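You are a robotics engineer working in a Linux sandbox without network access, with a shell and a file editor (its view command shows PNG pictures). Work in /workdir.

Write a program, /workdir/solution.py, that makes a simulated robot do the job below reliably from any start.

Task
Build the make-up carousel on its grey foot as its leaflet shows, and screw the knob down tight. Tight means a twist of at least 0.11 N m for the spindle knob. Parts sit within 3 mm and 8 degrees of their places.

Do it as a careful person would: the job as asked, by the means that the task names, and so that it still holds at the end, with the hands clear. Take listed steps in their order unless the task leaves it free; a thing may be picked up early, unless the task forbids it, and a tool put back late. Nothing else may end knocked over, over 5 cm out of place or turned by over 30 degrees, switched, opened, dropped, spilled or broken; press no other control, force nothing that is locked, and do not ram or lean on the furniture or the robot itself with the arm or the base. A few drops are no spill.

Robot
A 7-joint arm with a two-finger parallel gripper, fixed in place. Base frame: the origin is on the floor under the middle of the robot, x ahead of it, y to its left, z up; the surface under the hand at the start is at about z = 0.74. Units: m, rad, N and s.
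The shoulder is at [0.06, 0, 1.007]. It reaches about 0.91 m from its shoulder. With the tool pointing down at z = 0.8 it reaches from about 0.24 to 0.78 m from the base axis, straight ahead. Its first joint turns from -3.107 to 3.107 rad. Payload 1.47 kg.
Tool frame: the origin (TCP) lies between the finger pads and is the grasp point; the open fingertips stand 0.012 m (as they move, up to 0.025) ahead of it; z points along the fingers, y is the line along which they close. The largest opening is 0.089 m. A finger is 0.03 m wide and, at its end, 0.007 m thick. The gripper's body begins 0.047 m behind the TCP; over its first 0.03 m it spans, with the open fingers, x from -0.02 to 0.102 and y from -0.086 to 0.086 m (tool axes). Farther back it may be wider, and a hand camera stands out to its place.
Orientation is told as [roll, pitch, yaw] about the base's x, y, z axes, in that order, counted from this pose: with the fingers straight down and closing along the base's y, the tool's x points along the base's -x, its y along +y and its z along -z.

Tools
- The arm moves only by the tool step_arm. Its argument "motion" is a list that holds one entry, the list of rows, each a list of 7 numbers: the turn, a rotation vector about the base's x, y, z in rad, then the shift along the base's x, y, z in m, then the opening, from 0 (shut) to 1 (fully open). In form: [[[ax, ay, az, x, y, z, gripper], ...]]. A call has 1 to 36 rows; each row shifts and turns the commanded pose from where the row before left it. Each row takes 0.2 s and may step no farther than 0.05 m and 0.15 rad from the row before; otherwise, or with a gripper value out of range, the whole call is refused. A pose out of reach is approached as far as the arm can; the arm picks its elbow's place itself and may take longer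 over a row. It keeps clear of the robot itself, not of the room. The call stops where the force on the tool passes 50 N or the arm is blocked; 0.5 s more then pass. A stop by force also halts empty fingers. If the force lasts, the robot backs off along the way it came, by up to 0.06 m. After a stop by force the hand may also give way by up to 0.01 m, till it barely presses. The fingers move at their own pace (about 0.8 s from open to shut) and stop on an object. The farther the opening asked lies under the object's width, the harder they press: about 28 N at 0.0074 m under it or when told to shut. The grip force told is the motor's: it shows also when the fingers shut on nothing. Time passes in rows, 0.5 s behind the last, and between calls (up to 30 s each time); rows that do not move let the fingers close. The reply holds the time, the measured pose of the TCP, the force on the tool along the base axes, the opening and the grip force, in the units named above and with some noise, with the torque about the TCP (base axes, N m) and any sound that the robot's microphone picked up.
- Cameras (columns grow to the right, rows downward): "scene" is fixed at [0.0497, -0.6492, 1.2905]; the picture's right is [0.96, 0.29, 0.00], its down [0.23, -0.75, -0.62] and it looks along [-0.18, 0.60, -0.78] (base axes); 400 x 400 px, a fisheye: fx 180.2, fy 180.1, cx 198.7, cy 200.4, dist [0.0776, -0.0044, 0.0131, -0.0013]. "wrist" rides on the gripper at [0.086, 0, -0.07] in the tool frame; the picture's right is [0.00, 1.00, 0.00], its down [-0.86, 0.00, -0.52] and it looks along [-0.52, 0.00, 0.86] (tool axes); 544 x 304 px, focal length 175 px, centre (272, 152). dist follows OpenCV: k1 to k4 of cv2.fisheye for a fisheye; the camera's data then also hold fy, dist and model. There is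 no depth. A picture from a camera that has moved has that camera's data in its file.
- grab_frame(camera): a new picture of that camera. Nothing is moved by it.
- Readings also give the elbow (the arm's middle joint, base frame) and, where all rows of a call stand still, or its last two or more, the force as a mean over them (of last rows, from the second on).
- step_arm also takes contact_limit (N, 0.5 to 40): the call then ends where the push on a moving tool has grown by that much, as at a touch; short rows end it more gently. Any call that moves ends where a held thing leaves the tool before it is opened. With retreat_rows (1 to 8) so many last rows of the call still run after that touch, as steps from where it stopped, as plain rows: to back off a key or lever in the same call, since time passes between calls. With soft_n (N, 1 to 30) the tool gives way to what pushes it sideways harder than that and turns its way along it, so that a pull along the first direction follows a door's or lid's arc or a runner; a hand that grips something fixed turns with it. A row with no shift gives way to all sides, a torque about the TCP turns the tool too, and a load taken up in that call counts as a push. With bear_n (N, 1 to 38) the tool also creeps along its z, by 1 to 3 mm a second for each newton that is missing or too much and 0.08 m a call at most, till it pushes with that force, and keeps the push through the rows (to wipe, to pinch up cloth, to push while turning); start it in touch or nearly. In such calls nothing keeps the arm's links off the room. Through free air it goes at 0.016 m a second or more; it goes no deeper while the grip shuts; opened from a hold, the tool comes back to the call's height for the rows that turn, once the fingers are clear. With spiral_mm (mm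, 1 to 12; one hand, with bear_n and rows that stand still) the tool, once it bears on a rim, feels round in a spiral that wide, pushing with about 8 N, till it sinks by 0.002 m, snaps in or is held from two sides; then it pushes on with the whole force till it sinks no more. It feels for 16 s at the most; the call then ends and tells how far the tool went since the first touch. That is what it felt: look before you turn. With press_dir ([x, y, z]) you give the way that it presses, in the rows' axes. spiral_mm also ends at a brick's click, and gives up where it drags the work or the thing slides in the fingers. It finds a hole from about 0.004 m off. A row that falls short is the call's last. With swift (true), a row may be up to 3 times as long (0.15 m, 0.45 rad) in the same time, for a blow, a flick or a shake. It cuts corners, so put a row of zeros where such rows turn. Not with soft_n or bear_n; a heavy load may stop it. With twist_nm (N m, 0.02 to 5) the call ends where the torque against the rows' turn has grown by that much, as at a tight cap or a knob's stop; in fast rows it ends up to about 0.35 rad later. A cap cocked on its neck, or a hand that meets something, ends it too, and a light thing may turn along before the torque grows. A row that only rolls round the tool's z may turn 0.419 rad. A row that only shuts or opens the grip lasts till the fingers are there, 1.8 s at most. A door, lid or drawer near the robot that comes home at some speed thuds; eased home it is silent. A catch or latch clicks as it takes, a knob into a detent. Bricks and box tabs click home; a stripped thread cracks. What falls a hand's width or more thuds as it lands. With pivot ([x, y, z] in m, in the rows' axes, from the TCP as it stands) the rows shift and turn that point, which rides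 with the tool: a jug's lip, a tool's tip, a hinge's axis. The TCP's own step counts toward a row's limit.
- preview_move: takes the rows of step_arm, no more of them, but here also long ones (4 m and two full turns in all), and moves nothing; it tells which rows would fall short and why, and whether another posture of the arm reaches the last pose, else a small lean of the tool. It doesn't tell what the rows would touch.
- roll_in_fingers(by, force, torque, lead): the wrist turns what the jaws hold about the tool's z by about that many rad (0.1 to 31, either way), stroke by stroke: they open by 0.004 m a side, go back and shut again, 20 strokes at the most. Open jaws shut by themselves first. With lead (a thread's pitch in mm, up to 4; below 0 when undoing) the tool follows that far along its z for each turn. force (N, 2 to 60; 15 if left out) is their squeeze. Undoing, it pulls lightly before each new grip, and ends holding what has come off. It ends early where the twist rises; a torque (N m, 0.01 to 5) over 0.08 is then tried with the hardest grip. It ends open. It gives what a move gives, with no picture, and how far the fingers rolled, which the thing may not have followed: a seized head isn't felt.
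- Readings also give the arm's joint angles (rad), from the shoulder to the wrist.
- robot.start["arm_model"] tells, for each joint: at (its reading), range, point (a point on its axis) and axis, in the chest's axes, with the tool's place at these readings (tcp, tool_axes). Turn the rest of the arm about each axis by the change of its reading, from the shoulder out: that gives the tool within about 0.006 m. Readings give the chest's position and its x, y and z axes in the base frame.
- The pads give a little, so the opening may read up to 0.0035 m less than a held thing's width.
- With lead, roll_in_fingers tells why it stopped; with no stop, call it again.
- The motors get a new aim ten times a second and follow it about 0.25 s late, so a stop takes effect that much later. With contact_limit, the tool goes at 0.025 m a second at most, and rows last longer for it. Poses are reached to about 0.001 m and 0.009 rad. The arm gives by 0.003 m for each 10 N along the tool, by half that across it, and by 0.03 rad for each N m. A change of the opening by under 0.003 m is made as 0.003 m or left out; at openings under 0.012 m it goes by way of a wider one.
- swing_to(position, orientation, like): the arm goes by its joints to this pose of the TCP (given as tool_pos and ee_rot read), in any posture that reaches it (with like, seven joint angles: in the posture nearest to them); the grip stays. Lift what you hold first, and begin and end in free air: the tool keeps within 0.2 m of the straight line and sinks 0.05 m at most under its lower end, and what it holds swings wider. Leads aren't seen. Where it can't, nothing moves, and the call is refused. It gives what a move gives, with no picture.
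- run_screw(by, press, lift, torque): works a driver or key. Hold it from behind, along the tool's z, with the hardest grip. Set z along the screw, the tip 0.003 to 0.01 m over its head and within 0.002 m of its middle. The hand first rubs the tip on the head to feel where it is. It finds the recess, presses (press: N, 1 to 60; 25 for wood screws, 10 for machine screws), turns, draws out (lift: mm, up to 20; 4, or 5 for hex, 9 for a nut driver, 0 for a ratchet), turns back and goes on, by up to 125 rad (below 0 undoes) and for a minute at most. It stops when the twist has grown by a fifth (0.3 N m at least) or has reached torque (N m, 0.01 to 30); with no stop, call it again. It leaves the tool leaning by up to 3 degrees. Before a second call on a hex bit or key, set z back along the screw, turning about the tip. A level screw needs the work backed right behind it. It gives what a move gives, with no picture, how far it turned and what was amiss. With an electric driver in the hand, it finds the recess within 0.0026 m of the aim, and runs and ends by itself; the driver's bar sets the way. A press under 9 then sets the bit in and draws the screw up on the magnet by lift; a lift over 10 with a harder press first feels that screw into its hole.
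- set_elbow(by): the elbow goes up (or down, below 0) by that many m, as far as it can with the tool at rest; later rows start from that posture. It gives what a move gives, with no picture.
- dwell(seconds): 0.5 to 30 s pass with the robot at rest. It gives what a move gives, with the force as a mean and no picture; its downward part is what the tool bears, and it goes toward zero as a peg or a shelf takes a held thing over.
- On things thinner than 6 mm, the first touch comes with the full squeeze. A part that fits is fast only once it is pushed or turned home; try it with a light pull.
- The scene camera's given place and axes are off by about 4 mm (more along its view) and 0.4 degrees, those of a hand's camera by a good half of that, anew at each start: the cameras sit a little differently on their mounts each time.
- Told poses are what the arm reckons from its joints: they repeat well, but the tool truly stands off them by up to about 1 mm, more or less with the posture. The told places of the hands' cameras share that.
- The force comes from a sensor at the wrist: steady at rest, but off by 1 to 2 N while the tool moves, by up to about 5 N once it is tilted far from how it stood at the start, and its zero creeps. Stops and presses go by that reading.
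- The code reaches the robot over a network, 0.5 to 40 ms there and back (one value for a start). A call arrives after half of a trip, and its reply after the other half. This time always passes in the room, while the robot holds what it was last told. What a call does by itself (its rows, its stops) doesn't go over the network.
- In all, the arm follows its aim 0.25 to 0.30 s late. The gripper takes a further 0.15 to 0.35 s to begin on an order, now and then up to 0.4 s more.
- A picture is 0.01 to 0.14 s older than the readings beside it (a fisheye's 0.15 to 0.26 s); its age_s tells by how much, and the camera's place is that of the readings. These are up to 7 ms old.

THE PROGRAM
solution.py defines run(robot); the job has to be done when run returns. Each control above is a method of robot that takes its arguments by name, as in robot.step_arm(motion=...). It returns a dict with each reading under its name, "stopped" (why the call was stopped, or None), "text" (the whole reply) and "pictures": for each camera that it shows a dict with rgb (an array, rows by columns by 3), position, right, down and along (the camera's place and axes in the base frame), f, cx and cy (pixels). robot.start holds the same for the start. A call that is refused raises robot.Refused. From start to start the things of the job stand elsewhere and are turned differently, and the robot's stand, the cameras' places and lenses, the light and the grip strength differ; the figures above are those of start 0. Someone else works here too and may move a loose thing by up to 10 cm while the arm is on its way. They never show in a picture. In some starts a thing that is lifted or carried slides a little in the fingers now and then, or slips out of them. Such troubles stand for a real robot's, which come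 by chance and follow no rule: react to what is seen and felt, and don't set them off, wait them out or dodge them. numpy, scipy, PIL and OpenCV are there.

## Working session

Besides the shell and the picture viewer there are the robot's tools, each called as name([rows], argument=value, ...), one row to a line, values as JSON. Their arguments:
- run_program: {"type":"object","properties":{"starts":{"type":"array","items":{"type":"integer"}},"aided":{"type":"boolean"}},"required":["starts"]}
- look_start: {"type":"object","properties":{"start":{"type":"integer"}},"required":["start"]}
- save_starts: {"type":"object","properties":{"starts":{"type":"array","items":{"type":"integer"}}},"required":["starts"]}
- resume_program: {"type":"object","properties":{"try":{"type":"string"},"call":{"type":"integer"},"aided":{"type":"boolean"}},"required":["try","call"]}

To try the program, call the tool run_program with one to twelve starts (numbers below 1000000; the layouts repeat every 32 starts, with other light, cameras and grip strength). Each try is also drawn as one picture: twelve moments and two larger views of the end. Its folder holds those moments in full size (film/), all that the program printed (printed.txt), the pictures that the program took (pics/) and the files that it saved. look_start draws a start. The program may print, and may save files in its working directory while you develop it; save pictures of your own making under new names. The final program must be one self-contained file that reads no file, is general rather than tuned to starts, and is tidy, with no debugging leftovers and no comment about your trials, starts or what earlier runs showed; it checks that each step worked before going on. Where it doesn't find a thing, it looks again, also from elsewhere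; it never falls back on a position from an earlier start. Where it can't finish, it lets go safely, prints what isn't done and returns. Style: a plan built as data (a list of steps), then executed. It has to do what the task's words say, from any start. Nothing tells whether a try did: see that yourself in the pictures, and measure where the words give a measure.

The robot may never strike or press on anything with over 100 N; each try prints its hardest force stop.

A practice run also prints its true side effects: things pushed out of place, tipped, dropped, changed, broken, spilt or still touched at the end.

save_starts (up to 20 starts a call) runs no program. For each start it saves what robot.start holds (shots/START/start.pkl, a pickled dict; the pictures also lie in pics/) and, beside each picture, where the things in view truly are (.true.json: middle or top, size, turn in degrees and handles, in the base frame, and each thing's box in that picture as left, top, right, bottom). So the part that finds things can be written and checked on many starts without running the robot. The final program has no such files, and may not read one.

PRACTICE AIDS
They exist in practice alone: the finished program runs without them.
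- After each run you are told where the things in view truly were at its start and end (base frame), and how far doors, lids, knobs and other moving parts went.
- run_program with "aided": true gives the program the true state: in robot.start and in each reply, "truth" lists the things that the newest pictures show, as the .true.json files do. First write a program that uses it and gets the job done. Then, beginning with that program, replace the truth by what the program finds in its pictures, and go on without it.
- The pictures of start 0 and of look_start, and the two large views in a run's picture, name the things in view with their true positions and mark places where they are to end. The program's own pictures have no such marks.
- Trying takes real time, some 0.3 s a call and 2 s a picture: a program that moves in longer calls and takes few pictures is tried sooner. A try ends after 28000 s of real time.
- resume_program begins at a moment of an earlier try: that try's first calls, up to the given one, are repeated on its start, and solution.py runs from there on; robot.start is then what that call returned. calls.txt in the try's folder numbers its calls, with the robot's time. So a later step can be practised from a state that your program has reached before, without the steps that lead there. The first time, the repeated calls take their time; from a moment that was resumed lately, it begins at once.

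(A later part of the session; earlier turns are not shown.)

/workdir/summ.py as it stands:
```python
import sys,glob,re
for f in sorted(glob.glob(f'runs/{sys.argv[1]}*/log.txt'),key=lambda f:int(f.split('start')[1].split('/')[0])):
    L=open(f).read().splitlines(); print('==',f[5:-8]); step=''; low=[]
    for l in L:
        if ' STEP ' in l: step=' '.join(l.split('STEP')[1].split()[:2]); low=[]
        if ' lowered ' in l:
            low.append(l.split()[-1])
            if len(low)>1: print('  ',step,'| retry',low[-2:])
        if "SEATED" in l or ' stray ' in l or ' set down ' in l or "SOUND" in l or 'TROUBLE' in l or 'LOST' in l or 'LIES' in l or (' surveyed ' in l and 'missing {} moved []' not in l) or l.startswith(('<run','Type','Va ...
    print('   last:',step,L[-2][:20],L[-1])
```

run_program(starts=[231,233,238,246,251,255,225,226,227,236,249,228], aided=true)

```text
start 231: the program ran to its end; ended at 1323 s after 697 calls; force stops 0; side effects: none; picture: runs/042_start231/film.png
truly, at the start (base frame, m): carousel foot middle [0.218, 0.432, 0.812], turned 74.0 degrees; turntable dish middle [0.021, 0.353, 0.752], turned 0.0 degrees; grooved column middle [0.613, 0.51, 0.785], turned -50.0 degrees; dish divider middle [0.381, 0.549, 0.775], turned -87.0 degrees; dish divider middle [0.421, 0.551, 0.775], turned -87.0 degrees; dish divider middle [0.46, 0.554, 0.775], turned -87.0 degrees; dish divider middle [0.5, 0.556, 0.775], turned -87.0 degrees; cup deck middle [0.02, 0.545, 0.748], turned 7.0 degrees; brush cup middle [0.473, 0.435, 0.762], turned 80.0 degrees; brush cup middle [0.241, 0.567, 0.762], turned 128.0 degrees; brush cup middle [0.577, 0.608, 0.762], turned -51.0 degrees; brush cup middle [0.642, 0.328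, 0.762], turned 97.0 degrees; bearing ball middle [0.349, 0.445, 0.748], turned 108.0 degrees; bearing ball middle [0.592, 0.284, 0.748], turned 90.0 degrees; bearing ball middle [0.548, 0.39, 0.748], turned -85.0 degrees; bearing ball middle [0.393, 0.433, 0.748], turned -101.0 degrees
truly, at the end (base frame, m): turntable dish middle [0.218, 0.433, 0.78], turned -32.0 degrees; dish divider middle [0.205, 0.475, 0.802], turned 108.0 degrees; dish divider middle [0.262, 0.446, 0.802], turned 18.0 degrees; cup deck middle [0.218, 0.433, 0.865], turned 18.0 degrees; brush cup middle [0.199, 0.394, 0.864], turned 99.0 degrees; brush cup middle [0.258, 0.413, 0.864], turned 41.0 degrees; brush cup middle [0.239, 0.472, 0.864], turned -33.0 degrees; brush cup middle [0.179, 0.453, 0.864], turned -138.0 degrees; spindle collar middle [0.218, 0.432, 0.868], turned 33.0 degrees; spindle knob middle [0.218, 0.432, 0.888], turned -93.0 degrees; ball block middle [0.42, 0.31, 0.746], turned 0.0 degrees; divider block middle [0.443, 0.557, 0.748], turned -1.0 degrees; carousel leaflet middle [0.273, 0.796, 0.873], turned -13.0 degrees

start 233: the program ran to its end; ended at 1241 s after 672 calls; force stops 0; side effects: none; picture: runs/042_start233/film.png
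truly, at the start (base frame, m): carousel foot middle [0.23, 0.514, 0.812], turned 46.0 degrees; turntable dish middle [0.024, 0.379, 0.752], turned -3.0 degrees; grooved column middle [0.594, 0.443, 0.785], turned 145.0 degrees; dish divider middle [0.424, 0.578, 0.775], turned -88.0 degrees; dish divider middle [0.464, 0.58, 0.775], turned -88.0 degrees; dish divider middle [0.504, 0.581, 0.775], turned -88.0 degrees; dish divider middle [0.544, 0.583, 0.775], turned -88.0 degrees; cup deck middle [0.033, 0.559, 0.748], turned -1.0 degrees; brush cup middle [0.234, 0.314, 0.762], turned -17.0 degrees; brush cup middle [0.37, 0.44, 0.762], turned 19.0 degrees; brush cup middle [0.515, 0.396, 0.762], turned 111.0 degrees; brush cup middle [0.375, 0.368, 0.762], turned 152.0 degrees; bearing ball middle [0.497, 0.266, 0.748], turned -159.0 degrees; bearing ball middle [0.596, 0.382, 0.748], turned -45.0 degrees; bearing ball middle [0.288, 0.389, 0.748], turned -4.0 degrees; bearing ball middle [0.402, 0.494, 0.748], turned -9.0 degrees
truly, at the end (base frame, m): turntable dish middle [0.231, 0.514, 0.78], turned -42.0 degrees; dish divider middle [0.27, 0.538, 0.802], turned 31.0 degrees; cup deck middle [0.23, 0.514, 0.865], turned -59.0 degrees; brush cup middle [0.188, 0.525, 0.864], turned 92.0 degrees; brush cup middle [0.241, 0.556, 0.864], turned 48.0 degrees; brush cup middle [0.219, 0.471, 0.864], turned 163.0 degrees; brush cup middle [0.273, 0.503, 0.864], turned 109.0 degrees; spindle collar middle [0.23, 0.514, 0.868], turned 105.0 degrees; spindle knob middle [0.23, 0.514, 0.888], turned -103.0 degrees; carousel leaflet middle [0.157, 0.776, 0.873], turned -8.0 degrees; divider block middle [0.484, 0.58, 0.748], turned 2.0 degrees; ball block middle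 [0.42, 0.31, 0.746], turned 0.0 degrees

start 238: the program ran to its end; ended at 1227 s after 665 calls; force stops 0; side effects: none; picture: runs/042_start238/film.png
truly, at the start (base frame, m): carousel foot middle [0.379, -0.156, 0.812], turned 87.0 degrees; turntable dish middle [0.307, 0.046, 0.752], turned -89.0 degrees; grooved column middle [0.386, -0.291, 0.785], turned -23.0 degrees; dish divider middle [0.482, -0.309, 0.775], turned -169.0 degrees; dish divider middle [0.49, -0.348, 0.775], turned -169.0 degrees; dish divider middle [0.498, -0.387, 0.775], turned -169.0 degrees; dish divider middle [0.505, -0.427, 0.775], turned -169.0 degrees; cup deck middle [0.533, 0.046, 0.748], turned -92.0 degrees; brush cup middle [0.323, -0.472, 0.762], turned -166.0 degrees; brush cup middle [0.343, -0.385, 0.762], turned -52.0 degrees; brush cup middle [0.617, -0.417, 0.762], turned 105.0 degrees; brush cup middle [0.279, -0.598, 0.762], turned -170.0 degrees; bearing ball middle [0.523, -0.08, 0.748], turned 138.0 degrees; bearing ball middle [0.485, -0.079, 0.748], turned 165.0 degrees; bearing ball middle [0.212, -0.103, 0.748], turned 129.0 degrees; bearing ball middle [0.288, -0.528, 0.748], turned -93.0 degrees
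truly, at the end (base frame, m): turntable dish middle [0.38, -0.156, 0.78], turned -106.0 degrees; dish divider middle [0.424, -0.143, 0.802], turned 15.0 degrees; dish divider middle [0.392, -0.2, 0.802], turned -74.0 degrees; dish divider middle [0.336, -0.168, 0.802], turned -164.0 degrees; cup deck middle [0.38, -0.156, 0.865], turned -164.0 degrees; brush cup middle [0.401, -0.117, 0.864], turned -47.0 degrees; brush cup middle [0.341, -0.134, 0.864], turned -24.0 degrees; brush cup middle [0.418, -0.177, 0.864], turned 108.0 degrees; brush cup middle [0.359, -0.194, 0.864], turned 146.0 degrees; spindle collar middle [0.379, -0.155, 0.868], turned 99.0 degrees; spindle knob middle [0.379, -0.156, 0.888], turned -156.0 degrees; divider block middle [0.494, -0.368, 0.748], turned -79.0 degrees; ball block middle [0.26, -0.37, 0.746], turned -90.0 degrees; carousel leaflet middle [0.745, -0.13, 0.873], turned -95.0 degrees

start 246: the program ran to its end; ended at 1448 s after 781 calls; force stops 0; side effects: none; picture: runs/042_start246/film.png
truly, at the start (base frame, m): carousel foot middle [0.219, 0.489, 0.812], turned -1.0 degrees; turntable dish middle [0.018, 0.377, 0.752], turned -86.0 degrees; grooved column middle [0.286, 0.621, 0.785], turned 11.0 degrees; dish divider middle [0.381, 0.569, 0.775], turned -90.0 degrees; dish divider middle [0.421, 0.569, 0.775], turned -90.0 degrees; dish divider middle [0.461, 0.569, 0.775], turned -90.0 degrees; dish divider middle [0.501, 0.569, 0.775], turned -90.0 degrees; cup deck middle [0.042, 0.576, 0.748], turned -2.0 degrees; brush cup middle [0.576, 0.433, 0.762], turned 143.0 degrees; brush cup middle [0.625, 0.539, 0.762], turned 102.0 degrees; brush cup middle [0.421, 0.467, 0.762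], turned 91.0 degrees; brush cup middle [0.492, 0.472, 0.762], turned -152.0 degrees; bearing ball middle [0.22, 0.365, 0.748], turned -66.0 degrees; bearing ball middle [0.275, 0.283, 0.748], turned 26.0 degrees; spindle collar middle [0.21, 0.608, 0.745], turned 124.0 degrees; spindle knob middle [0.331, 0.3, 0.753], turned 69.0 degrees
truly, at the end (base frame, m): turntable dish middle [0.218, 0.49, 0.78], turned -117.0 degrees; dish divider middle [0.198, 0.53, 0.802], turned 117.0 degrees; dish divider middle [0.177, 0.469, 0.802], turned -153.0 degrees; dish divider middle [0.239, 0.449, 0.802], turned -62.0 degrees; cup deck middle [0.219, 0.489, 0.865], turned -65.0 degrees; brush cup middle [0.204, 0.448, 0.864], turned 170.0 degrees; brush cup middle [0.233, 0.531, 0.864], turned 171.0 degrees; brush cup middle [0.26, 0.475, 0.864], turned 44.0 degrees; brush cup middle [0.177, 0.504, 0.864], turned -39.0 degrees; spindle collar middle [0.219, 0.489, 0.868], turned -121.0 degrees; spindle knob middle [0.218, 0.49, 0.888], turned 74.0 degrees; carousel leaflet middle [0.193, 0.793, 0.873], turned -9.0 degrees; divider block middle [0.441, 0.573, 0.748], turned -5.0 degrees; ball block middle [0.436, 0.359, 0.746], turned 3.0 degrees

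start 251: the program ran to its end; ended at 1290 s after 703 calls; force stops 0; side effects: none; picture: runs/042_start251/film.png
truly, at the start (base frame, m): carousel foot middle [0.22, 0.562, 0.812], turned -94.0 degrees; turntable dish middle [0.012, 0.414, 0.752], turned -2.0 degrees; grooved column middle [0.546, 0.73, 0.785], turned 42.0 degrees; dish divider middle [0.381, 0.618, 0.775], turned -89.0 degrees; dish divider middle [0.421, 0.618, 0.775], turned -89.0 degrees; dish divider middle [0.461, 0.619, 0.775], turned -89.0 degrees; dish divider middle [0.501, 0.62, 0.775], turned -89.0 degrees; cup deck middle [0.035, 0.607, 0.748], turned -98.0 degrees; brush cup middle [0.417, 0.418, 0.762], turned 42.0 degrees; brush cup middle [0.501, 0.428, 0.762], turned -69.0 degrees; brush cup middle [0.297, 0.677, 0.762], turned -178.0 degrees; brush cup middle [0.562, 0.506, 0.762], turned 149.0 degrees; bearing ball middle [0.585, 0.36, 0.748], turned 139.0 degrees; bearing ball middle [0.451, 0.484, 0.748], turned 142.0 degrees; bearing ball middle [0.373, 0.513, 0.748], turned 29.0 degrees; spindle collar middle [0.585, 0.636, 0.745], turned -175.0 degrees
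truly, at the end (base frame, m): turntable dish middle [0.22, 0.562, 0.78], turned -24.0 degrees; dish divider middle [0.201, 0.603, 0.802], turned 115.0 degrees; dish divider middle [0.261, 0.582, 0.802], turned 25.0 degrees; cup deck middle [0.22, 0.562, 0.865], turned -155.0 degrees; brush cup middle [0.205, 0.521, 0.864], turned 68.0 degrees; brush cup middle [0.179, 0.577, 0.864], turned 48.0 degrees; brush cup middle [0.262, 0.547, 0.864], turned 177.0 degrees; brush cup middle [0.236, 0.603, 0.864], turned -178.0 degrees; spindle collar middle [0.22, 0.562, 0.868], turned 165.0 degrees; spindle knob middle [0.22, 0.562, 0.888], turned 117.0 degrees; carousel leaflet middle [0.266, 0.84, 0.873], turned -8.0 degrees; divider block middle [0.441, 0.619, 0.748], turned 1.0 degrees; ball block middle [0.42, 0.36, 0.746], turned 0.0 degrees

start 255: the program ran to its end; ended at 1546 s after 843 calls; force stops 0; side effects: none; picture: runs/042_start255/film.png
truly, at the start (base frame, m): carousel foot middle [0.28, 0.47, 0.812], turned 0.0 degrees; turntable dish middle [0.077, 0.344, 0.752], turned -95.0 degrees; grooved column middle [0.717, 0.478, 0.785], turned 169.0 degrees; dish divider middle [0.442, 0.567, 0.775], turned -91.0 degrees; dish divider middle [0.482, 0.566, 0.775], turned -91.0 degrees; dish divider middle [0.522, 0.565, 0.775], turned -91.0 degrees; dish divider middle [0.562, 0.564, 0.775], turned -91.0 degrees; cup deck middle [0.109, 0.554, 0.748], turned 4.0 degrees; brush cup middle [0.53, 0.468, 0.762], turned -29.0 degrees; brush cup middle [0.287, 0.294, 0.762], turned 79.0 degrees; brush cup middle [0.608, 0.663, 0.762], turned 178.0 degrees; brush cup middle [0.648, 0.542, 0.762], turned 2.0 degrees; bearing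 ball middle [0.301, 0.343, 0.748], turned -3.0 degrees; bearing ball middle [0.49, 0.396, 0.748], turned -59.0 degrees; bearing ball middle [0.329, 0.574, 0.748], turned -134.0 degrees; bearing ball middle [0.381, 0.545, 0.748], turned 90.0 degrees
truly, at the end (base frame, m): turntable dish middle [0.28, 0.47, 0.78], turned -126.0 degrees; dish divider middle [0.255, 0.508, 0.802], turned 124.0 degrees; dish divider middle [0.243, 0.444, 0.802], turned -146.0 degrees; cup deck middle [0.281, 0.47, 0.865], turned -56.0 degrees; brush cup middle [0.237, 0.478, 0.864], turned -81.0 degrees; brush cup middle [0.272, 0.427, 0.864], turned 117.0 degrees; brush cup middle [0.289, 0.513, 0.864], turned -130.0 degrees; brush cup middle [0.323, 0.461, 0.864], turned -51.0 degrees; spindle collar middle [0.28, 0.47, 0.868], turned -130.0 degrees; spindle knob middle [0.28, 0.47, 0.888], turned -4.0 degrees; divider block middle [0.502, 0.565, 0.748], turned -1.0 degrees; ball block middle [0.47, 0.31, 0.746], turned 0.0 degrees; carousel leaflet middle [0.197, 0.792, 0.873], turned -15.0 degrees

start 225: the program ran to its end; ended at 1458 s after 804 calls; force stops 0; side effects: none; picture: runs/042_start225/film.png
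truly, at the start (base frame, m): carousel foot middle [0.476, -0.125, 0.812], turned 177.0 degrees; turntable dish middle [0.329, 0.084, 0.752], turned -96.0 degrees; grooved column middle [0.332, -0.39, 0.785], turned 163.0 degrees; dish divider middle [0.515, -0.285, 0.775], turned -180.0 degrees; dish divider middle [0.515, -0.325, 0.775], turned -180.0 degrees; dish divider middle [0.515, -0.365, 0.775], turned -180.0 degrees; dish divider middle [0.515, -0.405, 0.775], turned -180.0 degrees; cup deck middle [0.538, 0.072, 0.748], turned -89.0 degrees; brush cup middle [0.325, -0.071, 0.762], turned 3.0 degrees; brush cup middle [0.342, -0.301, 0.762], turned -125.0 degrees; brush cup middle [0.42, -0.324, 0.762], turned 84.0 degrees; brush cup middle [0.285, -0.575, 0.762], turned 122.0 degrees; bearing ball middle [0.313, -0.117, 0.748], turned 133.0 degrees; bearing ball middle [0.362, -0.134, 0.748], turned -63.0 degrees; bearing ball middle [0.423, -0.227, 0.748], turned -90.0 degrees; spindle collar middle [0.238, -0.061, 0.745], turned -169.0 degrees
truly, at the end (base frame, m): carousel foot middle [0.477, -0.125, 0.812], turned 177.0 degrees; turntable dish middle [0.477, -0.125, 0.78], turned -133.0 degrees; grooved column middle [0.476, -0.125, 0.817], turned -148.0 degrees; dish divider middle [0.516, -0.102, 0.802], turned 30.0 degrees; dish divider middle [0.5, -0.164, 0.802], turned -59.0 degrees; dish divider middle [0.438, -0.15, 0.802], turned -147.0 degrees; cup deck middle [0.476, -0.125, 0.865], turned -148.0 degrees; brush cup middle [0.518, -0.135, 0.864], turned -42.0 degrees; brush cup middle [0.486, -0.082, 0.864], turned 5.0 degrees; brush cup middle [0.432, -0.115, 0.864], turned 119.0 degrees; brush cup middle [0.466, -0.168, 0.864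], turned 107.0 degrees; spindle collar middle [0.477, -0.125, 0.868], turned -180.0 degrees; spindle knob middle [0.477, -0.125, 0.888], turned -19.0 degrees; carousel leaflet middle [0.744, -0.122, 0.873], turned -96.0 degrees; divider block middle [0.515, -0.345, 0.748], turned -90.0 degrees; ball block middle [0.26, -0.32, 0.746], turned -90.0 degrees
truly, parts that move: light switch rocker turns from -7 (shut) to 7 (open) degrees: 7 at the start, 7 to 7 on the way, 7 at the end

start 226: the program ran to its end; ended at 3111 s after 1883 calls; force stops 0; side effects: none; picture: runs/042_start226/film.png
truly, at the start (base frame, m): carousel foot middle [0.521, 0.416, 0.812], turned -86.0 degrees; turntable dish middle [0.414, 0.611, 0.752], turned -93.0 degrees; grooved column middle [0.47, 0.104, 0.785], turned -179.0 degrees; dish divider middle [0.615, 0.295, 0.775], turned 174.0 degrees; dish divider middle [0.611, 0.255, 0.775], turned 174.0 degrees; dish divider middle [0.606, 0.215, 0.775], turned 174.0 degrees; dish divider middle [0.602, 0.175, 0.775], turned 174.0 degrees; cup deck middle [0.641, 0.607, 0.748], turned -178.0 degrees; brush cup middle [0.535, 0.038, 0.762], turned -159.0 degrees; brush cup middle [0.721, 0.085, 0.762], turned -66.0 degrees; brush cup middle [0.45, 0.291, 0.762], turned -66.0 degrees; brush cup middle [0.423, 0.174, 0.762], turned -159.0 degrees; bearing ball middle [0.411, 0.227, 0.748], turned -41.0 degrees; bearing ball middle [0.35, 0.043, 0.748], turned 90.0 degrees; bearing ball middle [0.372, 0.478, 0.748], turned 95.0 degrees; spindle collar middle [0.41, 0.354, 0.745], turned -108.0 degrees
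truly, at the end (base frame, m): carousel foot middle [0.565, 0.397, 0.812], turned -88.0 degrees; turntable dish middle [0.566, 0.397, 0.78], turned -91.0 degrees; grooved column middle [0.565, 0.396, 0.821], turned -115.0 degrees; dish divider middle [0.621, 0.384, 0.786], turned 83.0 degrees; dish divider middle [0.534, 0.436, 0.774], turned 87.0 degrees; dish divider middle [0.656, -0.311, 0.77], turned 45.0 degrees; dish divider middle [0.614, 0.375, 0.819], turned -23.0 degrees; cup deck middle [0.641, 0.607, 0.748], turned -178.0 degrees; brush cup middle [0.535, 0.038, 0.762], turned -159.0 degrees; brush cup middle [0.45, 0.291, 0.762], turned -66.0 degrees; brush cup middle [0.423, 0.174, 0.762], turned -159.0 degrees; spindle collar middle [0.41, 0.354, 0.745], turned -108.0 degrees; spindle knob middle [0.499, -0.059, 0.753], turned -55.0 degrees; carousel leaflet middle [0.848, 0.357, 0.873], turned -94.0 degrees; divider block middle [0.609, 0.235, 0.748], turned -96.0 degrees; ball block middle [0.36, 0.23, 0.746], turned -90.0 degrees
gave up, as the divider is not in its seat
not done: divider 2 into its groove
not done: divider 3 into its groove
not done: divider 4 into its groove
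not done: deck onto the column
not done: collar over the spindle
not done: knob onto the spindle
not done: screw the knob down tight
not done: cup 1 into its hole
not done: cup 2 into its hole
not done: cup 3 into its hole
not done: cup 4 into its hole

start 227: the program ran to its end; ended at 3126 s after 1842 calls; force stops 0; side effects: cs cup0 on the floor; picture: runs/042_start227/film.png
truly, at the start (base frame, m): carousel foot middle [0.166, 0.51, 0.812], turned 162.0 degrees; turntable dish middle [-0.05, 0.376, 0.752], turned -10.0 degrees; grooved column middle [0.138, 0.366, 0.785], turned -105.0 degrees; dish divider middle [0.351, 0.583, 0.775], turned -103.0 degrees; dish divider middle [0.39, 0.575, 0.775], turned -103.0 degrees; dish divider middle [0.429, 0.566, 0.775], turned -103.0 degrees; dish divider middle [0.468, 0.557, 0.775], turned -103.0 degrees; cup deck middle [-0.038, 0.568, 0.748], turned 2.0 degrees; brush cup middle [0.107, 0.292, 0.762], turned -110.0 degrees; brush cup middle [0.619, 0.402, 0.762], turned -56.0 degrees; brush cup middle [0.271, 0.373, 0.762], turned -145.0 degrees; brush cup middle [0.577, 0.478, 0.762], turned 114.0 degrees; bearing ball middle [0.294, 0.494, 0.748], turned -37.0 degrees; bearing ball middle [0.301, 0.448, 0.748], turned 1.0 degrees; bearing ball middle [0.339, 0.467, 0.748], turned 173.0 degrees; spindle collar middle [0.328, 0.391, 0.745], turned -97.0 degrees
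truly, at the end (base frame, m): turntable dish middle [0.165, 0.51, 0.78], turned -28.0 degrees; dish divider middle [0.137, 0.546, 0.802], turned 128.0 degrees; dish divider middle [0.129, 0.482, 0.802], turned -143.0 degrees; cup deck middle [0.166, 0.51, 0.865], turned -143.0 degrees; brush cup middle [0.16, 0.466, 0.864], turned -108.0 degrees; brush cup middle [0.123, 0.516, 0.864], turned -17.0 degrees; brush cup middle [0.21, 0.504, 0.864], turned -90.0 degrees; spindle collar middle [0.165, 0.511, 0.868], turned -2.0 degrees; spindle knob middle [0.165, 0.511, 0.888], turned -14.0 degrees; back panel middle [0.578, 0.765, 0.819], turned 90.0 degrees; side panel middle [0.619, 0.765, 0.819], turned 0.0 degrees; side panel middle [0.66, 0.765, 0.819], turned 0.0 degrees; divider block middle [0.409, 0.57, 0.748], turned -13.0 degrees; dresser top middle [0.68, 0.593, 0.754], turned 0.0 degrees; slide-in shelf middle [0.701, 0.765, 0.789], turned 90.0 degrees; slide-in shelf middle [0.742, 0.765, 0.789], turned 90.0 degrees
gave up, as no cup is to be seen
not done: cup 4 into its hole

start 236: the program ran to its end; ended at 1390 s after 765 calls; force stops 0; side effects: none; picture: runs/042_start236/film.png
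truly, at the start (base frame, m): carousel foot middle [0.126, 0.463, 0.812], turned 0.0 degrees; turntable dish middle [-0.084, 0.388, 0.752], turned 1.0 degrees; grooved column middle [0.493, 0.56, 0.785], turned 27.0 degrees; dish divider middle [0.275, 0.577, 0.775], turned -78.0 degrees; dish divider middle [0.314, 0.585, 0.775], turned -78.0 degrees; dish divider middle [0.353, 0.593, 0.775], turned -78.0 degrees; dish divider middle [0.392, 0.602, 0.775], turned -78.0 degrees; cup deck middle [-0.063, 0.607, 0.748], turned -14.0 degrees; brush cup middle [0.234, 0.4, 0.762], turned 85.0 degrees; brush cup middle [0.504, 0.308, 0.762], turned 158.0 degrees; brush cup middle [0.295, 0.376, 0.762], turned -30.0 degrees; brush cup middle [0.176, 0.592, 0.762], turned 57.0 degrees; bearing ball middle [0.366, 0.447, 0.748], turned -95.0 degrees; bearing ball middle [0.326, 0.458, 0.748], turned -112.0 degrees; bearing ball middle [0.123, 0.359, 0.748], turned 109.0 degrees; spindle collar middle [0.428, 0.441, 0.745], turned 164.0 degrees
truly, at the end (base frame, m): turntable dish middle [0.126, 0.463, 0.78], turned -28.0 degrees; dish divider middle [0.099, 0.5, 0.802], turned 128.0 degrees; dish divider middle [0.162, 0.49, 0.802], turned 38.0 degrees; cup deck middle [0.126, 0.463, 0.865], turned -52.0 degrees; brush cup middle [0.132, 0.507, 0.864], turned -170.0 degrees; brush cup middle [0.083, 0.469, 0.864], turned -59.0 degrees; brush cup middle [0.121, 0.419, 0.864], turned 51.0 degrees; brush cup middle [0.169, 0.458, 0.864], turned 36.0 degrees; spindle collar middle [0.126, 0.463, 0.868], turned -180.0 degrees; spindle knob middle [0.126, 0.463, 0.888], turned -108.0 degrees; divider block middle [0.333, 0.589, 0.748], turned 12.0 degrees; ball block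 middle [0.32, 0.31, 0.746], turned 0.0 degrees; carousel leaflet middle [0.258, 0.783, 0.873], turned 2.0 degrees

start 249: the program ran to its end; ended at 1451 s after 808 calls; force stops 0; side effects: none; picture: runs/042_start249/film.png
truly, at the start (base frame, m): carousel foot middle [0.172, 0.458, 0.812], turned 2.0 degrees; turntable dish middle [-0.03, 0.371, 0.752], turned 9.0 degrees; grooved column middle [0.173, 0.581, 0.785], turned -111.0 degrees; dish divider middle [0.33, 0.557, 0.775], turned -88.0 degrees; dish divider middle [0.37, 0.558, 0.775], turned -88.0 degrees; dish divider middle [0.41, 0.56, 0.775], turned -88.0 degrees; dish divider middle [0.45, 0.561, 0.775], turned -88.0 degrees; cup deck middle [-0.02, 0.564, 0.748], turned 0.0 degrees; brush cup middle [0.186, 0.307, 0.762], turned -68.0 degrees; brush cup middle [0.544, 0.511, 0.762], turned -32.0 degrees; brush cup middle [0.356, 0.454, 0.762], turned -58.0 degrees; brush cup middle [0.513, 0.693, 0.762], turned 69.0 degrees; bearing ball middle [0.273, 0.563, 0.748], turned -29.0 degrees; bearing ball middle [0.291, 0.426, 0.748], turned 70.0 degrees; bearing ball middle [0.546, 0.443, 0.748], turned -99.0 degrees; bearing ball middle [0.483, 0.476, 0.748], turned 135.0 degrees
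truly, at the end (base frame, m): turntable dish middle [0.172, 0.458, 0.78], turned -21.0 degrees; dish divider middle [0.208, 0.487, 0.802], turned 40.0 degrees; dish divider middle [0.202, 0.423, 0.802], turned -50.0 degrees; cup deck middle [0.172, 0.458, 0.865], turned -50.0 degrees; brush cup middle [0.169, 0.415, 0.864], turned -23.0 degrees; brush cup middle [0.217, 0.455, 0.864], turned 68.0 degrees; brush cup middle [0.128, 0.462, 0.864], turned -119.0 degrees; brush cup middle [0.176, 0.502, 0.864], turned 77.0 degrees; spindle collar middle [0.172, 0.458, 0.868], turned -133.0 degrees; spindle knob middle [0.172, 0.458, 0.888], turned 82.0 degrees; carousel leaflet middle [0.223, 0.748, 0.873], turned 1.0 degrees; divider block middle [0.39, 0.559, 0.748], turned 2.0 degrees; ball block middle [0.37, 0.31, 0.746], turned 0.0 degrees

start 228: the program ran to its end; ended at 1342 s after 747 calls; force stops 0; side effects: none; picture: runs/042_start228/film.png
truly, at the start (base frame, m): carousel foot middle [0.376, -0.174, 0.812], turned -84.0 degrees; turntable dish middle [0.31, 0.05, 0.752], turned 18.0 degrees; grooved column middle [0.388, -0.436, 0.785], turned -118.0 degrees; dish divider middle [0.545, -0.303, 0.775], turned 180.0 degrees; dish divider middle [0.545, -0.343, 0.775], turned 180.0 degrees; dish divider middle [0.544, -0.383, 0.775], turned 180.0 degrees; dish divider middle [0.544, -0.423, 0.775], turned 180.0 degrees; cup deck middle [0.521, 0.042, 0.748], turned 99.0 degrees; brush cup middle [0.565, -0.196, 0.762], turned 5.0 degrees; brush cup middle [0.31, -0.629, 0.762], turned 35.0 degrees; brush cup middle [0.32, -0.43, 0.762], turned 14.0 degrees; brush cup middle [0.454, -0.537, 0.762], turned 111.0 degrees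; bearing ball middle [0.507, -0.122, 0.748], turned -67.0 degrees; bearing ball middle [0.443, -0.324, 0.748], turned -67.0 degrees; bearing ball middle [0.398, -0.382, 0.748], turned -73.0 degrees; spindle knob middle [0.336, -0.311, 0.753], turned -44.0 degrees
truly, at the end (base frame, m): carousel foot middle [0.375, -0.172, 0.812], turned -85.0 degrees; turntable dish middle [0.375, -0.173, 0.78], turned -6.0 degrees; grooved column middle [0.374, -0.172, 0.817], turned -71.0 degrees; dish divider middle [0.418, -0.158, 0.802], turned 17.0 degrees; dish divider middle [0.389, -0.216, 0.802], turned -71.0 degrees; dish divider middle [0.361, -0.129, 0.802], turned 107.0 degrees; dish divider middle [0.331, -0.186, 0.802], turned -162.0 degrees; cup deck middle [0.374, -0.172, 0.865], turned 19.0 degrees; brush cup middle [0.334, -0.153, 0.864], turned 26.0 degrees; brush cup middle [0.413, -0.192, 0.864], turned 81.0 degrees; brush cup middle [0.393, -0.133, 0.864], turned 136.0 degrees; brush cup middle [0.354, -0.212, 0.864], turned 102.0 degrees; spindle collar middle [0.374, -0.172, 0.868], turned -127.0 degrees; spindle knob middle [0.375, -0.172, 0.888], turned -6.0 degrees; ball block middle [0.26, -0.37, 0.746], turned -90.0 degrees; divider block middle [0.544, -0.363, 0.748], turned -90.0 degrees
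truly, parts that move: light switch rocker turns from -7 (shut) to 7 (open) degrees: 7 at the start, 7 to 7 on the way, 7 at the end
```

```bash
cd /workdir && python summ.py 042_start2[345] | cut -c1-150; python summ.py 042_start22[58] | cut -c1-150
```

```text
== 042_start231
   ball 4 | [261 #35 c160] UNSEATED ball 1  | err [-14.3 -45.5  -0. ] mytilt 0 yaw 0 tilt 22
   ball 4 | [282 #38 c172] SEATED ball 3  | err [-0.3  1.5 -0. ] mytilt 0 yaw 0 tilt 27
   ball 5 | [319 #43 c198] UNSEATED ball 1  | err [ 33.  -33.3  -0. ] mytilt 0 yaw 0 tilt 27
   ball 5 | [340 #46 c210] SEATED ball 3  | err [-1.   0.7 -0. ] mytilt 0 yaw 0 tilt 13
   divider 3 | [642 #78 c391] TROUBLE a pose was out of reach || ['out of reach, approached as far as the arm can: row 3 (row 3: joint 4 at its end (1
   last: cup 4 [1319 #132 c695] car cpu 85
== 042_start233
   ball 6 | [335 #45 c207] UNSEATED ball 1  | err [-33.3 -33.6  -0. ] mytilt 0 yaw 0 tilt 7
   ball 6 | [356 #48 c219] SEATED ball 3  | err [-0.3  0.4 -0. ] mytilt 0 yaw 0 tilt 16
   divider 3 | [660 #81 c410] SEATED divider 3  | err [-0.8 -0.2 -0. ] mytilt 0 yaw 0 tilt 0
   last: cup 4 [1238 #130 c670] car cpu 79
== 042_start236
   ball 4 | [257 #35 c158] UNSEATED ball 1  | err [-23.8 -41.6  -0. ] mytilt 0 yaw 0 tilt 34
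   ball 4 | [279 #38 c171] SEATED ball 3  | err [-0.8  0.4 -0. ] mytilt 0 yaw 0 tilt 20
   ball 5 | [320 #43 c197] UNSEATED ball 1  | err [ 25.5 -42.   -0. ] mytilt 0 yaw 0 tilt 20
   ball 5 | [343 #46 c210] SEATED ball 3  | err [ 25.5 -42.   -0. ] mytilt 0 yaw 0 tilt 20
   ball 6 | [391 #51 c238] UNSEATED ball 1  | err [-24.1 -41.5  -0. ] mytilt 0 yaw 0 tilt 24
   ball 6 | [413 #54 c251] SEATED ball 3  | err [-1.1  0.5 -0. ] mytilt 0 yaw 0 tilt 23
   dish over | [428 #55 c257] TROUBLE a pose was out of reach || ["out of reach, approached as far as the arm can: row 2 (row 2: the arm would meet th
   cup 4 | retry ['12.50', '12.60']
   cup 4 | retry ['12.60', '7.20']
   last: cup 4 [1386 #147 c756] car cpu 84
== 042_start238
   ball 4 | [248 #35 c157] UNSEATED ball 1  | err [-42.4 -22.1  -0. ] mytilt 0 yaw 0 tilt 1
   ball 4 | [273 #38 c171] SEATED ball 3  | err [ 0.6 -0.1 -0. ] mytilt 0 yaw 0 tilt 53
   last: cup 4 [1223 #127 c663] car cpu 78
== 042_start246
   make room | [125 #18 c71] set down column [644. 346. 740.] | err [ 358.  -276.     0.5] mytilt 0 yaw 34 tilt 0
   make room | [164 #21 c89] set down collar [-44. 492. 740.] | err [-254. -116.    0.] mytilt 0 yaw 0 tilt 0
   ball 1 | [204 #26 c115] UNSEATED ball 1  | err [ 46.4 123.5  12. ] mytilt 0 yaw 0 tilt 0
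   ball 1 | [223 #29 c127] SEATED ball 3  | err [-0.6 -0.5 -0. ] mytilt 0 yaw 0 tilt 51
   ball 2 | [265 #34 c153] UNSEATED ball 1  | err [-0.2  0.1 -0. ] mytilt 0 yaw 0 tilt 23
   ball 2 | [286 #37 c166] SEATED ball 3  | err [-0.2  0.1 -0. ] mytilt 0 yaw 0 tilt 23
   ball 6 | [419 #54 c253] TROUBLE the ball is in the way of the fingers || ["stopped in row 8: the force on the tool changed by as much as was asked;
   ball 6 | [464 #60 c279] stray ball [501.53 363.66 748.  ] 0.86 [502.53 363.66 753.  ] | err [-0.5  0.7  0. ] mytilt 0 yaw 0 tilt 16
   last: cup 4 [1442 #155 c778] car cpu 86
== 042_start249
   ball 2 | [134 #22 c83] TROUBLE the cup is not where it was || []
   ball 3 | [263 #43 c170] UNSEATED ball 1  | err [-0.1  0.6 -0. ] mytilt 0 yaw 0 tilt 1
   ball 3 | [281 #46 c182] SEATED ball 3  | err [-0.1  0.6 -0. ] mytilt 0 yaw 0 tilt 1
   ball 6 | [400 #61 c261] UNSEATED ball 1  | err [-25.  -44.3  -0. ] mytilt 0 yaw 0 tilt 4
   ball 6 | [422 #64 c274] SEATED ball 3  | err [-25.  -44.3  -0. ] mytilt 0 yaw 0 tilt 4
   dish over | [443 #66 c284] TROUBLE the dish is not in the fingers || []
   dish over | [443 #67 c285] LOST dish [-0.97 83.67 61.95] [-102.3  330.6  802.2] 
   dish over | [487 #73 c313] stray dish [-29.59 371.81 740.  ] 0.72 [-41.51 311.48 743.  ] | err [0.4 0.8 0. ] mytilt 0 yaw 0 tilt 0
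   last: cup 4 [1446 #163 c799] car cpu 89
== 042_start251
   make room | [126 #19 c74] set down cup [426. 526. 740.] | err [  9.  108.    0.5] mytilt 0 yaw 0 tilt 0
   ball 6 | [366 #49 c231] UNSEATED ball 1  | err [-0.4 -0.3 -0. ] mytilt 0 yaw 0 tilt 17
   ball 6 | [385 #52 c243] SEATED ball 3  | err [-0.4 -0.3 -0. ] mytilt 0 yaw 0 tilt 17
   cup 4 | retry ['12.30', '12.30']
   cup 4 | retry ['12.30', '7.20']
   last: cup 4 [1286 #133 c701] car cpu 79
== 042_start255
   ball 5 | [279 #40 c181] UNSEATED ball 1  | err [ 24.5 -41.7  -0. ] mytilt 0 yaw 0 tilt 0
   ball 5 | [301 #43 c193] SEATED ball 3  | err [ 0.5 -0.7 -0. ] mytilt 0 yaw 0 tilt 29
   divider 3 | [652 #81 c415] SEATED divider 3  | err [-0.2 -0.4 -0. ] mytilt 0 yaw -0 tilt 0
   divider 4 | [671 #84 c427] TROUBLE stopped in row 3: the held thing left the tool; the commanded pose is now the measured one || ['stopped in row 3
   divider 4 | [671 #85 c428] LOST divider [-19.36   0.1   61.88] [561.9 557.2 848.1] 
   divider 4 | [718 #91 c456] stray divider [570.16 563.07 748.92] 0.19 [562.07 552.69 763.  ] | err [2.9 0.6 3.5] mytilt 10 yaw -5 tilt 0
   knob onto | [948 #122 c595] TROUBLE the knob is not where it was || []
   knob onto | [992 #128 c622] stray knob [274.78 351.51 740.  ] 0.40 [274.17 350.92 768.  ] | err [0.8 0.5 0.5] mytilt 0 yaw 0 tilt 0
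   knob onto | [1109 #142 c675] set down knob [ 78. 440. 740.] | err [-196.    89.    -0.5] mytilt 0 yaw 0 tilt 1
   last: cup 4 [1542 #173 c841] car cpu 131
== 042_start225
   find the | [42 #12 c37] surveyed missing {'collar': 1} moved [] carousel [ 476.02 -124.46  740.  ]
   find the | [90 #23 c70] surveyed missing {'collar': 1} moved [] carousel [ 476.04 -124.66  740.  ]
   ball 5 | [327 #51 c216] UNSEATED ball 1  | err [ 21.5 -42.7  -0. ] mytilt 0 yaw 0 tilt 48
   ball 5 | [347 #54 c229] SEATED ball 3  | err [ 0.5  0.3 -0. ] mytilt 0 yaw 0 tilt 42
   collar over | [782 #101 c504] TROUBLE no collar is to be seen || []
   collar over | [825 #112 c540] surveyed missing {'collar': 1} moved [] carousel [ 475.79 -125.7   740.  ]
   collar over | [884 #115 c554] stray collar [ 667.75 -530.54  772.88] 0.05 [ 659.79 -529.7   763.  ] | err [ 428.7 -473.    31.3] mytilt 46 yaw 0 ti
   collar over | [904 #118 c566] stray collar [ 701.71 -544.13  740.  ] 0.05 [ 711.79 -541.7   748.  ] | err [ 463.7 -483.1    0. ] mytilt 0 yaw 0 til
   collar over | [932 #121 c580] stray collar [237.51 -61.51 740.  ] 0.57 [235.79 -61.7  743.  ] | err [-0.5 -0.5  0. ] mytilt 0 yaw 0 tilt 0
   cup 1 | retry ['14.80', '14.80']
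   cup 1 | retry ['14.80', '7.90']
   cup 2 | retry ['11.60', '12.10']
   cup 2 | retry ['12.10', '7.60']
   last: cup 4 [1454 #162 c803] car cpu 113
== 042_start228
   ball 4 | [240 #35 c158] UNSEATED ball 1  | err [-39.4 -28.5  -0. ] mytilt 0 yaw 0 tilt 0
   ball 4 | [262 #38 c171] SEATED ball 3  | err [-39.4 -28.5  -0. ] mytilt 0 yaw 0 tilt 0
   ball 5 | [300 #43 c198] UNSEATED ball 1  | err [  5.  -47.2  -0. ] mytilt 0 yaw 0 tilt 17
   ball 5 | [323 #46 c211] SEATED ball 3  | err [ 0.  -0.2 -0. ] mytilt 0 yaw 0 tilt 35
   collar over | [742 #95 c486] TROUBLE the collar is not where it was || []
   collar over | [788 #101 c514] stray collar [ 396.12 -557.81  740.  ] 0.71 [ 392.43 -557.82  748.  ] | err [0.1 0.2 0. ] mytilt 0 yaw 0 tilt 0
   cup 2 | retry ['13.50', '7.60']
   last: cup 4 [1337 #150 c746] car cpu 107
```

```bash
cd /workdir && python summ.py 042_start226 | cut -c1-150 | head -70; python summ.py 042_start227 | cut -c1-150 | head -30
```

```text
== 042_start226
   find the | [57 #13 c42] TROUBLE the foot is not where it was || []
   make room | [208 #41 c144] set down knob [498. -58. 740.] | err [-172.  -551.    -0.5] mytilt 0 yaw 0 tilt 0
   ball 4 | [372 #61 c250] UNSEATED ball 1  | err [  4.6 -46.8  -0. ] mytilt 0 yaw 0 tilt 58
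   ball 4 | [394 #64 c262] SEATED ball 3  | err [-0.4  0.2 -0. ] mytilt 0 yaw 0 tilt 3
   divider 1 | [590 #86 c387] TROUBLE a pose was out of reach || ['out of reach, approached as far as the arm can: row 27 (row 27: the arm is stretche
   divider 2 | [737 #106 c476] set down divider [ 468. -172.  740.] | err [-134. -347.   -5.] mytilt 0 yaw -24 tilt 0
   divider 2 | [737 #106 c476] TROUBLE the divider is out of the hand's reach || []
   divider 2 | [782 #112 c504] stray divider [ 622.24 -377.25  907.58] 0.09 [ 532. -328.  883.] | err [ 127.4 -194.9  129.1] mytilt 107 yaw 49 tilt 0
   divider 2 | [819 #123 c538] surveyed missing {'divider': 1} moved [] carousel [569.11 402.16 740.  ]
   divider 2 | [883 #129 c565] stray divider [ 621.55 -377.77  909.31] 0.09 [ 532. -328.  883.] | err [ 126.6 -195.6  130.9] mytilt 106 yaw 50 tilt 0
   divider 2 | [905 #132 c577] stray divider [ 467.66 -171.75  740.  ] 0.45 [ 469.11 -177.84  763.  ] | err [-0.3  0.2  0. ] mytilt 0 yaw 0 tilt 0
   divider 2 | [943 #135 c594] set down divider [ 582. -266.  740.] | err [114. -94.   0.] mytilt 0 yaw 0 tilt 0
   divider 2 | [943 #135 c594] TROUBLE the divider is out of the hand's reach || []
   divider 2 | [991 #141 c623] stray divider [ 657.14 -474.96  835.83] 0.15 [ 594. -434.  768.] | err [  45.1 -207.9   65.6] mytilt 90 yaw -60 tilt 0
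   divider 2 | [1012 #144 c636] stray divider [ 616.98 -425.66  793.05] 0.11 [ 650. -418.  778.] | err [  38.4 -187.8   29.2] mytilt 78 yaw -144 tilt 
   divider 2 | [1032 #147 c649] stray divider [ 600.39 -457.97  863.89] 0.07 [ 610. -378.  863.] | err [  46.7 -181.8   90.4] mytilt 97 yaw -38 tilt 0
   divider 2 | [1074 #158 c683] surveyed missing {'divider': 1} moved [] carousel [569.03 401.86 740.  ]
   divider 2 | [1132 #164 c708] stray divider [ 624.96 -444.67  823.01] 0.13 [ 594. -434.  768.] | err [  43.2 -207.5   56.4] mytilt 83 yaw 30 tilt 0
   divider 2 | [1155 #167 c722] stray divider [ 582.12 -454.94  795.55] 0.13 [ 650. -418.  778.] | err [  29.8 -184.9   29. ] mytilt 83 yaw -55 tilt 0
   divider 2 | [1175 #170 c735] stray divider [ 619.09 -364.93  945.62] 0.10 [ 610. -378.  863.] | err [  58.1 -111.5  159. ] mytilt 124 yaw -38 tilt 
   divider 2 | [1198 #173 c748] stray divider [ 582.03 -266.42  740.  ] 0.46 [ 589.03 -278.14  758.  ] | err [0.  0.6 0. ] mytilt 0 yaw 0 tilt 0
   divider 2 | [1238 #176 c766] set down divider [ 426. -286.  740.] | err [ -42. -114.    0.] mytilt 0 yaw -15 tilt 0
   divider 2 | [1238 #176 c766] TROUBLE the divider is out of the hand's reach || []
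   divider 2 | [1282 #182 c793] stray divider [ 630.7  -442.04  852.13] 0.07 [ 558. -390.  853.] | err [  23.1 -190.7   82.8] mytilt 89 yaw -28 tilt 0
   divider 2 | [1300 #185 c805] stray divider [ 630.67 -369.48  892.16] 0.10 [ 554. -334.  868.] | err [ 21.5 -93.6 131.2] mytilt 72 yaw -33 tilt 0
   divider 2 | [1320 #188 c818] stray divider [ 608.07 -465.32  877.17] 0.12 [ 514. -426.  848.] | err [   2.8 -212.4   94.4] mytilt 115 yaw -42 tilt 
   divider 2 | [1361 #199 c852] surveyed missing {'divider': 1} moved [] carousel [568.98 402.   740.  ]
   divider 2 | [1424 #205 c881] stray divider [ 582.42 -461.48  856.  ] 0.07 [ 562. -386.  848.] | err [  29.1 -186.1   89.1] mytilt 84 yaw -48 tilt 0
   divider 2 | [1444 #208 c894] stray divider [ 621.24 -477.81  866.49] 0.06 [ 522. -426.  843.] | err [  10.7 -210.2   87.3] mytilt 108 yaw 111 tilt 
   divider 2 | [1463 #211 c906] stray divider [ 574.08 -369.33  879.48] 0.09 [ 538. -334.  878.] | err [  20.  -110.   117.4] mytilt 75 yaw 56 tilt 0
   divider 2 | [1484 #214 c918] stray divider [ 425.93 -285.9   740.  ] 0.47 [ 424.98 -282.    773.  ] | err [-0.1  1.1  0. ] mytilt 0 yaw 0 tilt 0
   divider 2 | [1527 #217 c937] set down divider [410. 562. 740.] | err [-158.  116.  -32.] mytilt 0 yaw 147 tilt 0
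   divider 2 | [1527 #217 c937] TROUBLE the divider is out of the hand's reach || []
   divider 2 | [1591 #231 c985] surveyed missing {'divider': 1} moved [] carousel [568.9  402.36 740.  ]
   divider 2 | [1650 #237 c1010] stray divider [409.94 561.77 740.  ] 0.49 [408.9  558.36 768.  ] | err [-1.1  0.8  0. ] mytilt 0 yaw 0 tilt 0
   divider 2 | [1669 #240 c1021] TROUBLE the divider cannot be put in as it is held || []
   divider 2 | [1718 #242 c1041] set down divider [ 468. -172.  740.] | err [ 42. 115.   0.] mytilt 0 yaw 15 tilt 0
   divider 2 | [1755 #245 c1059] set down divider [494. 118. 740.] | err [ 25. 291.   0.] mytilt 0 yaw 45 tilt 0
   divider 2 | [1755 #245 c1059] TROUBLE the divider is out of the hand's reach || []
   divider 2 | [1800 #251 c1086] stray divider [597.11 222.41 786.01] 0.13 [590. 186. 743.] | err [117.  123.9  -2. ] mytilt 127 yaw -10 tilt 0
   divider 2 | [1837 #262 c1120] surveyed missing {'divider': 1} moved [] carousel [569.1 402.  740. ]
   divider 2 | [1899 #268 c1146] stray divider [583.76 274.4  756.67] 0.06 [586. 186. 743.] | err [ 98.4 137.8   8.5] mytilt 43 yaw -138 tilt 0
   divider 2 | [1920 #271 c1158] stray divider [493.48 117.94 740.  ] 0.37 [497.1 118.  773. ] | err [-0.5 -0.1  0. ] mytilt 0 yaw 0 tilt 0
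   divider 2 | [1942 #274 c1171] stray divider [867.23 135.86 908.28] 0.13 [857.1 158.  868. ] | err [378.9  47.3 137.9] mytilt 91 yaw -25 tilt 0
   divider 2 | [1969 #277 c1184] TROUBLE stopped in row 26: the held thing left the tool; the commanded pose is now the measured one || ['stopped in r
   divider 2 | [1969 #278 c1185] LOST divider [-0.07  0.01 60.3 ] [ 583.  -249.7  835.3] 
   divider 2 | [2013 #284 c1213] stray divider [ 589.15 -469.2   823.05] 0.11 [ 606.94 -417.78  803.  ] | err [  31.4 -260.9   46.7] mytilt 102 yaw 12
   divider 2 | [2034 #287 c1226] stray divider [ 765.92 -270.04  909.08] 0.10 [ 730.94 -269.78  908.  ] | err [180.2 -59.3 168.7] mytilt 9 yaw -85 til
   divider 2 | [2056 #290 c1241] stray divider [ 725.31 -362.67  950.83] 0.09 [ 714.94 -349.78  898.  ] | err [ 130.5 -154.6  151.9] mytilt 164 yaw -6
   divider 2 | [2093 #301 c1275] surveyed missing {'divider': 1} moved [] carousel [569.06 401.97 740.  ]
   divider 2 | [2151 #307 c1301] stray divider [ 596.61 -471.18  837.68] 0.11 [ 606.94 -417.78  803.  ] | err [  39.  -262.7   62.4] mytilt 100 yaw -5
   divider 2 | [2173 #310 c1315] stray divider [ 789.29 -329.46  932.05] 0.08 [ 742.94 -269.78  898.  ] | err [ 215.9 -121.3  188.7] mytilt 27 yaw -91
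   divider 2 | [2193 #313 c1328] stray divider [ 727.91 -361.47  948.52] 0.09 [ 718.94 -349.78  898.  ] | err [ 132.7 -155.4  149.7] mytilt 164 yaw -6
   divider 2 | [2216 #316 c1341] stray divider [ 586.97 -205.25  740.  ] 0.43 [ 589.06 -206.03  768.  ] | err [-0.   0.8  0. ] mytilt 0 yaw 0 tilt 0
   divider 2 | [2246 #319 c1358] set down divider [ 452. -170.  740.] | err [-17.   3.   0.] mytilt 0 yaw 0 tilt 0
   divider 2 | [2246 #319 c1358] TROUBLE the divider is out of the hand's reach || []
   divider 2 | [2289 #325 c1385] stray divider [ 623.68 -376.58  877.81] 0.09 [ 528. -322.  883.] | err [   8.4 -160.7  108. ] mytilt 90 yaw -84 tilt 
   divider 2 | [2327 #336 c1419] surveyed missing {'divider': 1} moved [] carousel [568.82 402.28 740.  ]
   divider 2 | [2386 #342 c1445] stray divider [ 613.63 -360.16  924.12] 0.10 [ 528. -322.  883.] | err [   0.8 -140.8  146.9] mytilt 104 yaw 51 tilt 
   divider 2 | [2408 #345 c1457] stray divider [ 451.93 -170.04  740.  ] 0.50 [ 448.82 -169.72  768.  ] | err [-0.1  1.   0. ] mytilt 0 yaw 0 tilt 0
   divider 2 | [2498 #354 c1512] UNSEATED divider 3  | err [-2.8  3.7 -0. ] mytilt 0 yaw 4 tilt 0
   divider 2 | [2498 #354 c1512] TROUBLE the divider is not in its seat || []
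   divider 2 | [2522 #357 c1527] UNSEATED divider 3  | err [-1.6  3.8 -0. ] mytilt 0 yaw 4 tilt 0
   divider 2 | [2522 #357 c1527] UNSEATED divider 3  | err [-40.2 -49.9  -0. ] mytilt 0 yaw 89 tilt 0
   divider 2 | [2522 #357 c1527] UNSEATED divider 3  | err [-41.  -47.4  -0. ] mytilt 0 yaw -86 tilt 0
   divider 2 | [2554 #360 c1540] stray divider [589.01 409.89 786.05] 0.25 [636.85 430.1  743.  ] | err [  1.6   2.1 -19.1] mytilt 96 yaw -132 tilt 0
   divider 2 | [2576 #363 c1553] stray divider [628.84 405.71 776.81] 0.35 [628.85 358.1  743.  ] | err [-7.3  1.2 -2.1] mytilt 40 yaw -2 tilt 0
   divider 2 | [2599 #366 c1566] stray divider [633.42 364.4  810.88] 0.10 [600.85 306.1  748.  ] | err [-11.6 -30.4  14.5] mytilt 79 yaw -64 tilt 0
   divider 2 | [2694 #380 c1619] set down divider [ 572. -252.  740.] | err [120. -81.   0.] mytilt 0 yaw 105 tilt 0
== 042_start227
   ball 4 | [256 #35 c160] UNSEATED ball 1  | err [-34.8 -32.3  -0. ] mytilt 0 yaw 0 tilt 45
   ball 4 | [276 #38 c172] SEATED ball 3  | err [-34.8 -32.3  -0. ] mytilt 0 yaw 0 tilt 45
   ball 5 | [316 #43 c198] UNSEATED ball 1  | err [ 1.4 -2.  -0. ] mytilt 0 yaw 0 tilt 4
   ball 5 | [338 #46 c210] SEATED ball 3  | err [ 1.4 -2.  -0. ] mytilt 0 yaw 0 tilt 4
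   dish over | [388 #52 c242] TROUBLE a pose was out of reach || ["out of reach, approached as far as the arm can: row 4 (row 4: the arm would meet th
   divider 1 | retry ['105.20', '105.00']
   divider 1 | retry ['105.00', '104.80']
   divider 1 | retry ['104.80', '105.20']
   divider 1 | retry ['105.20', '105.00']
   divider 1 | retry ['105.00', '104.80']
   divider 1 | retry ['104.80', '104.80']
   divider 1 | retry ['104.80', '104.50']
   divider 1 | [604 #87 c410] TROUBLE the divider does not go in || []
   divider 1 | retry ['104.50', '104.50']
   divider 1 | retry ['104.50', '104.40']
   divider 1 | retry ['104.40', '104.50']
   divider 1 | retry ['104.50', '104.50']
   divider 1 | retry ['104.50', '104.30']
   divider 1 | retry ['104.30', '104.30']
   divider 1 | retry ['104.30', '104.40']
   divider 1 | retry ['104.40', '103.90']
   divider 1 | [679 #98 c472] TROUBLE the divider does not go in || []
   divider 1 | [695 #98 c479] set down divider [426. 424. 740.] | err [ -42. -133.   -5.] mytilt 0 yaw -32 tilt 0
   divider 1 | retry ['103.90', '84.80']
   divider 1 | retry ['84.80', '84.80']
   divider 1 | retry ['84.80', '82.90']
   divider 1 | retry ['82.90', '84.60']
   divider 1 | retry ['84.60', '85.10']
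   divider 1 | retry ['85.10', '-0.10']
```

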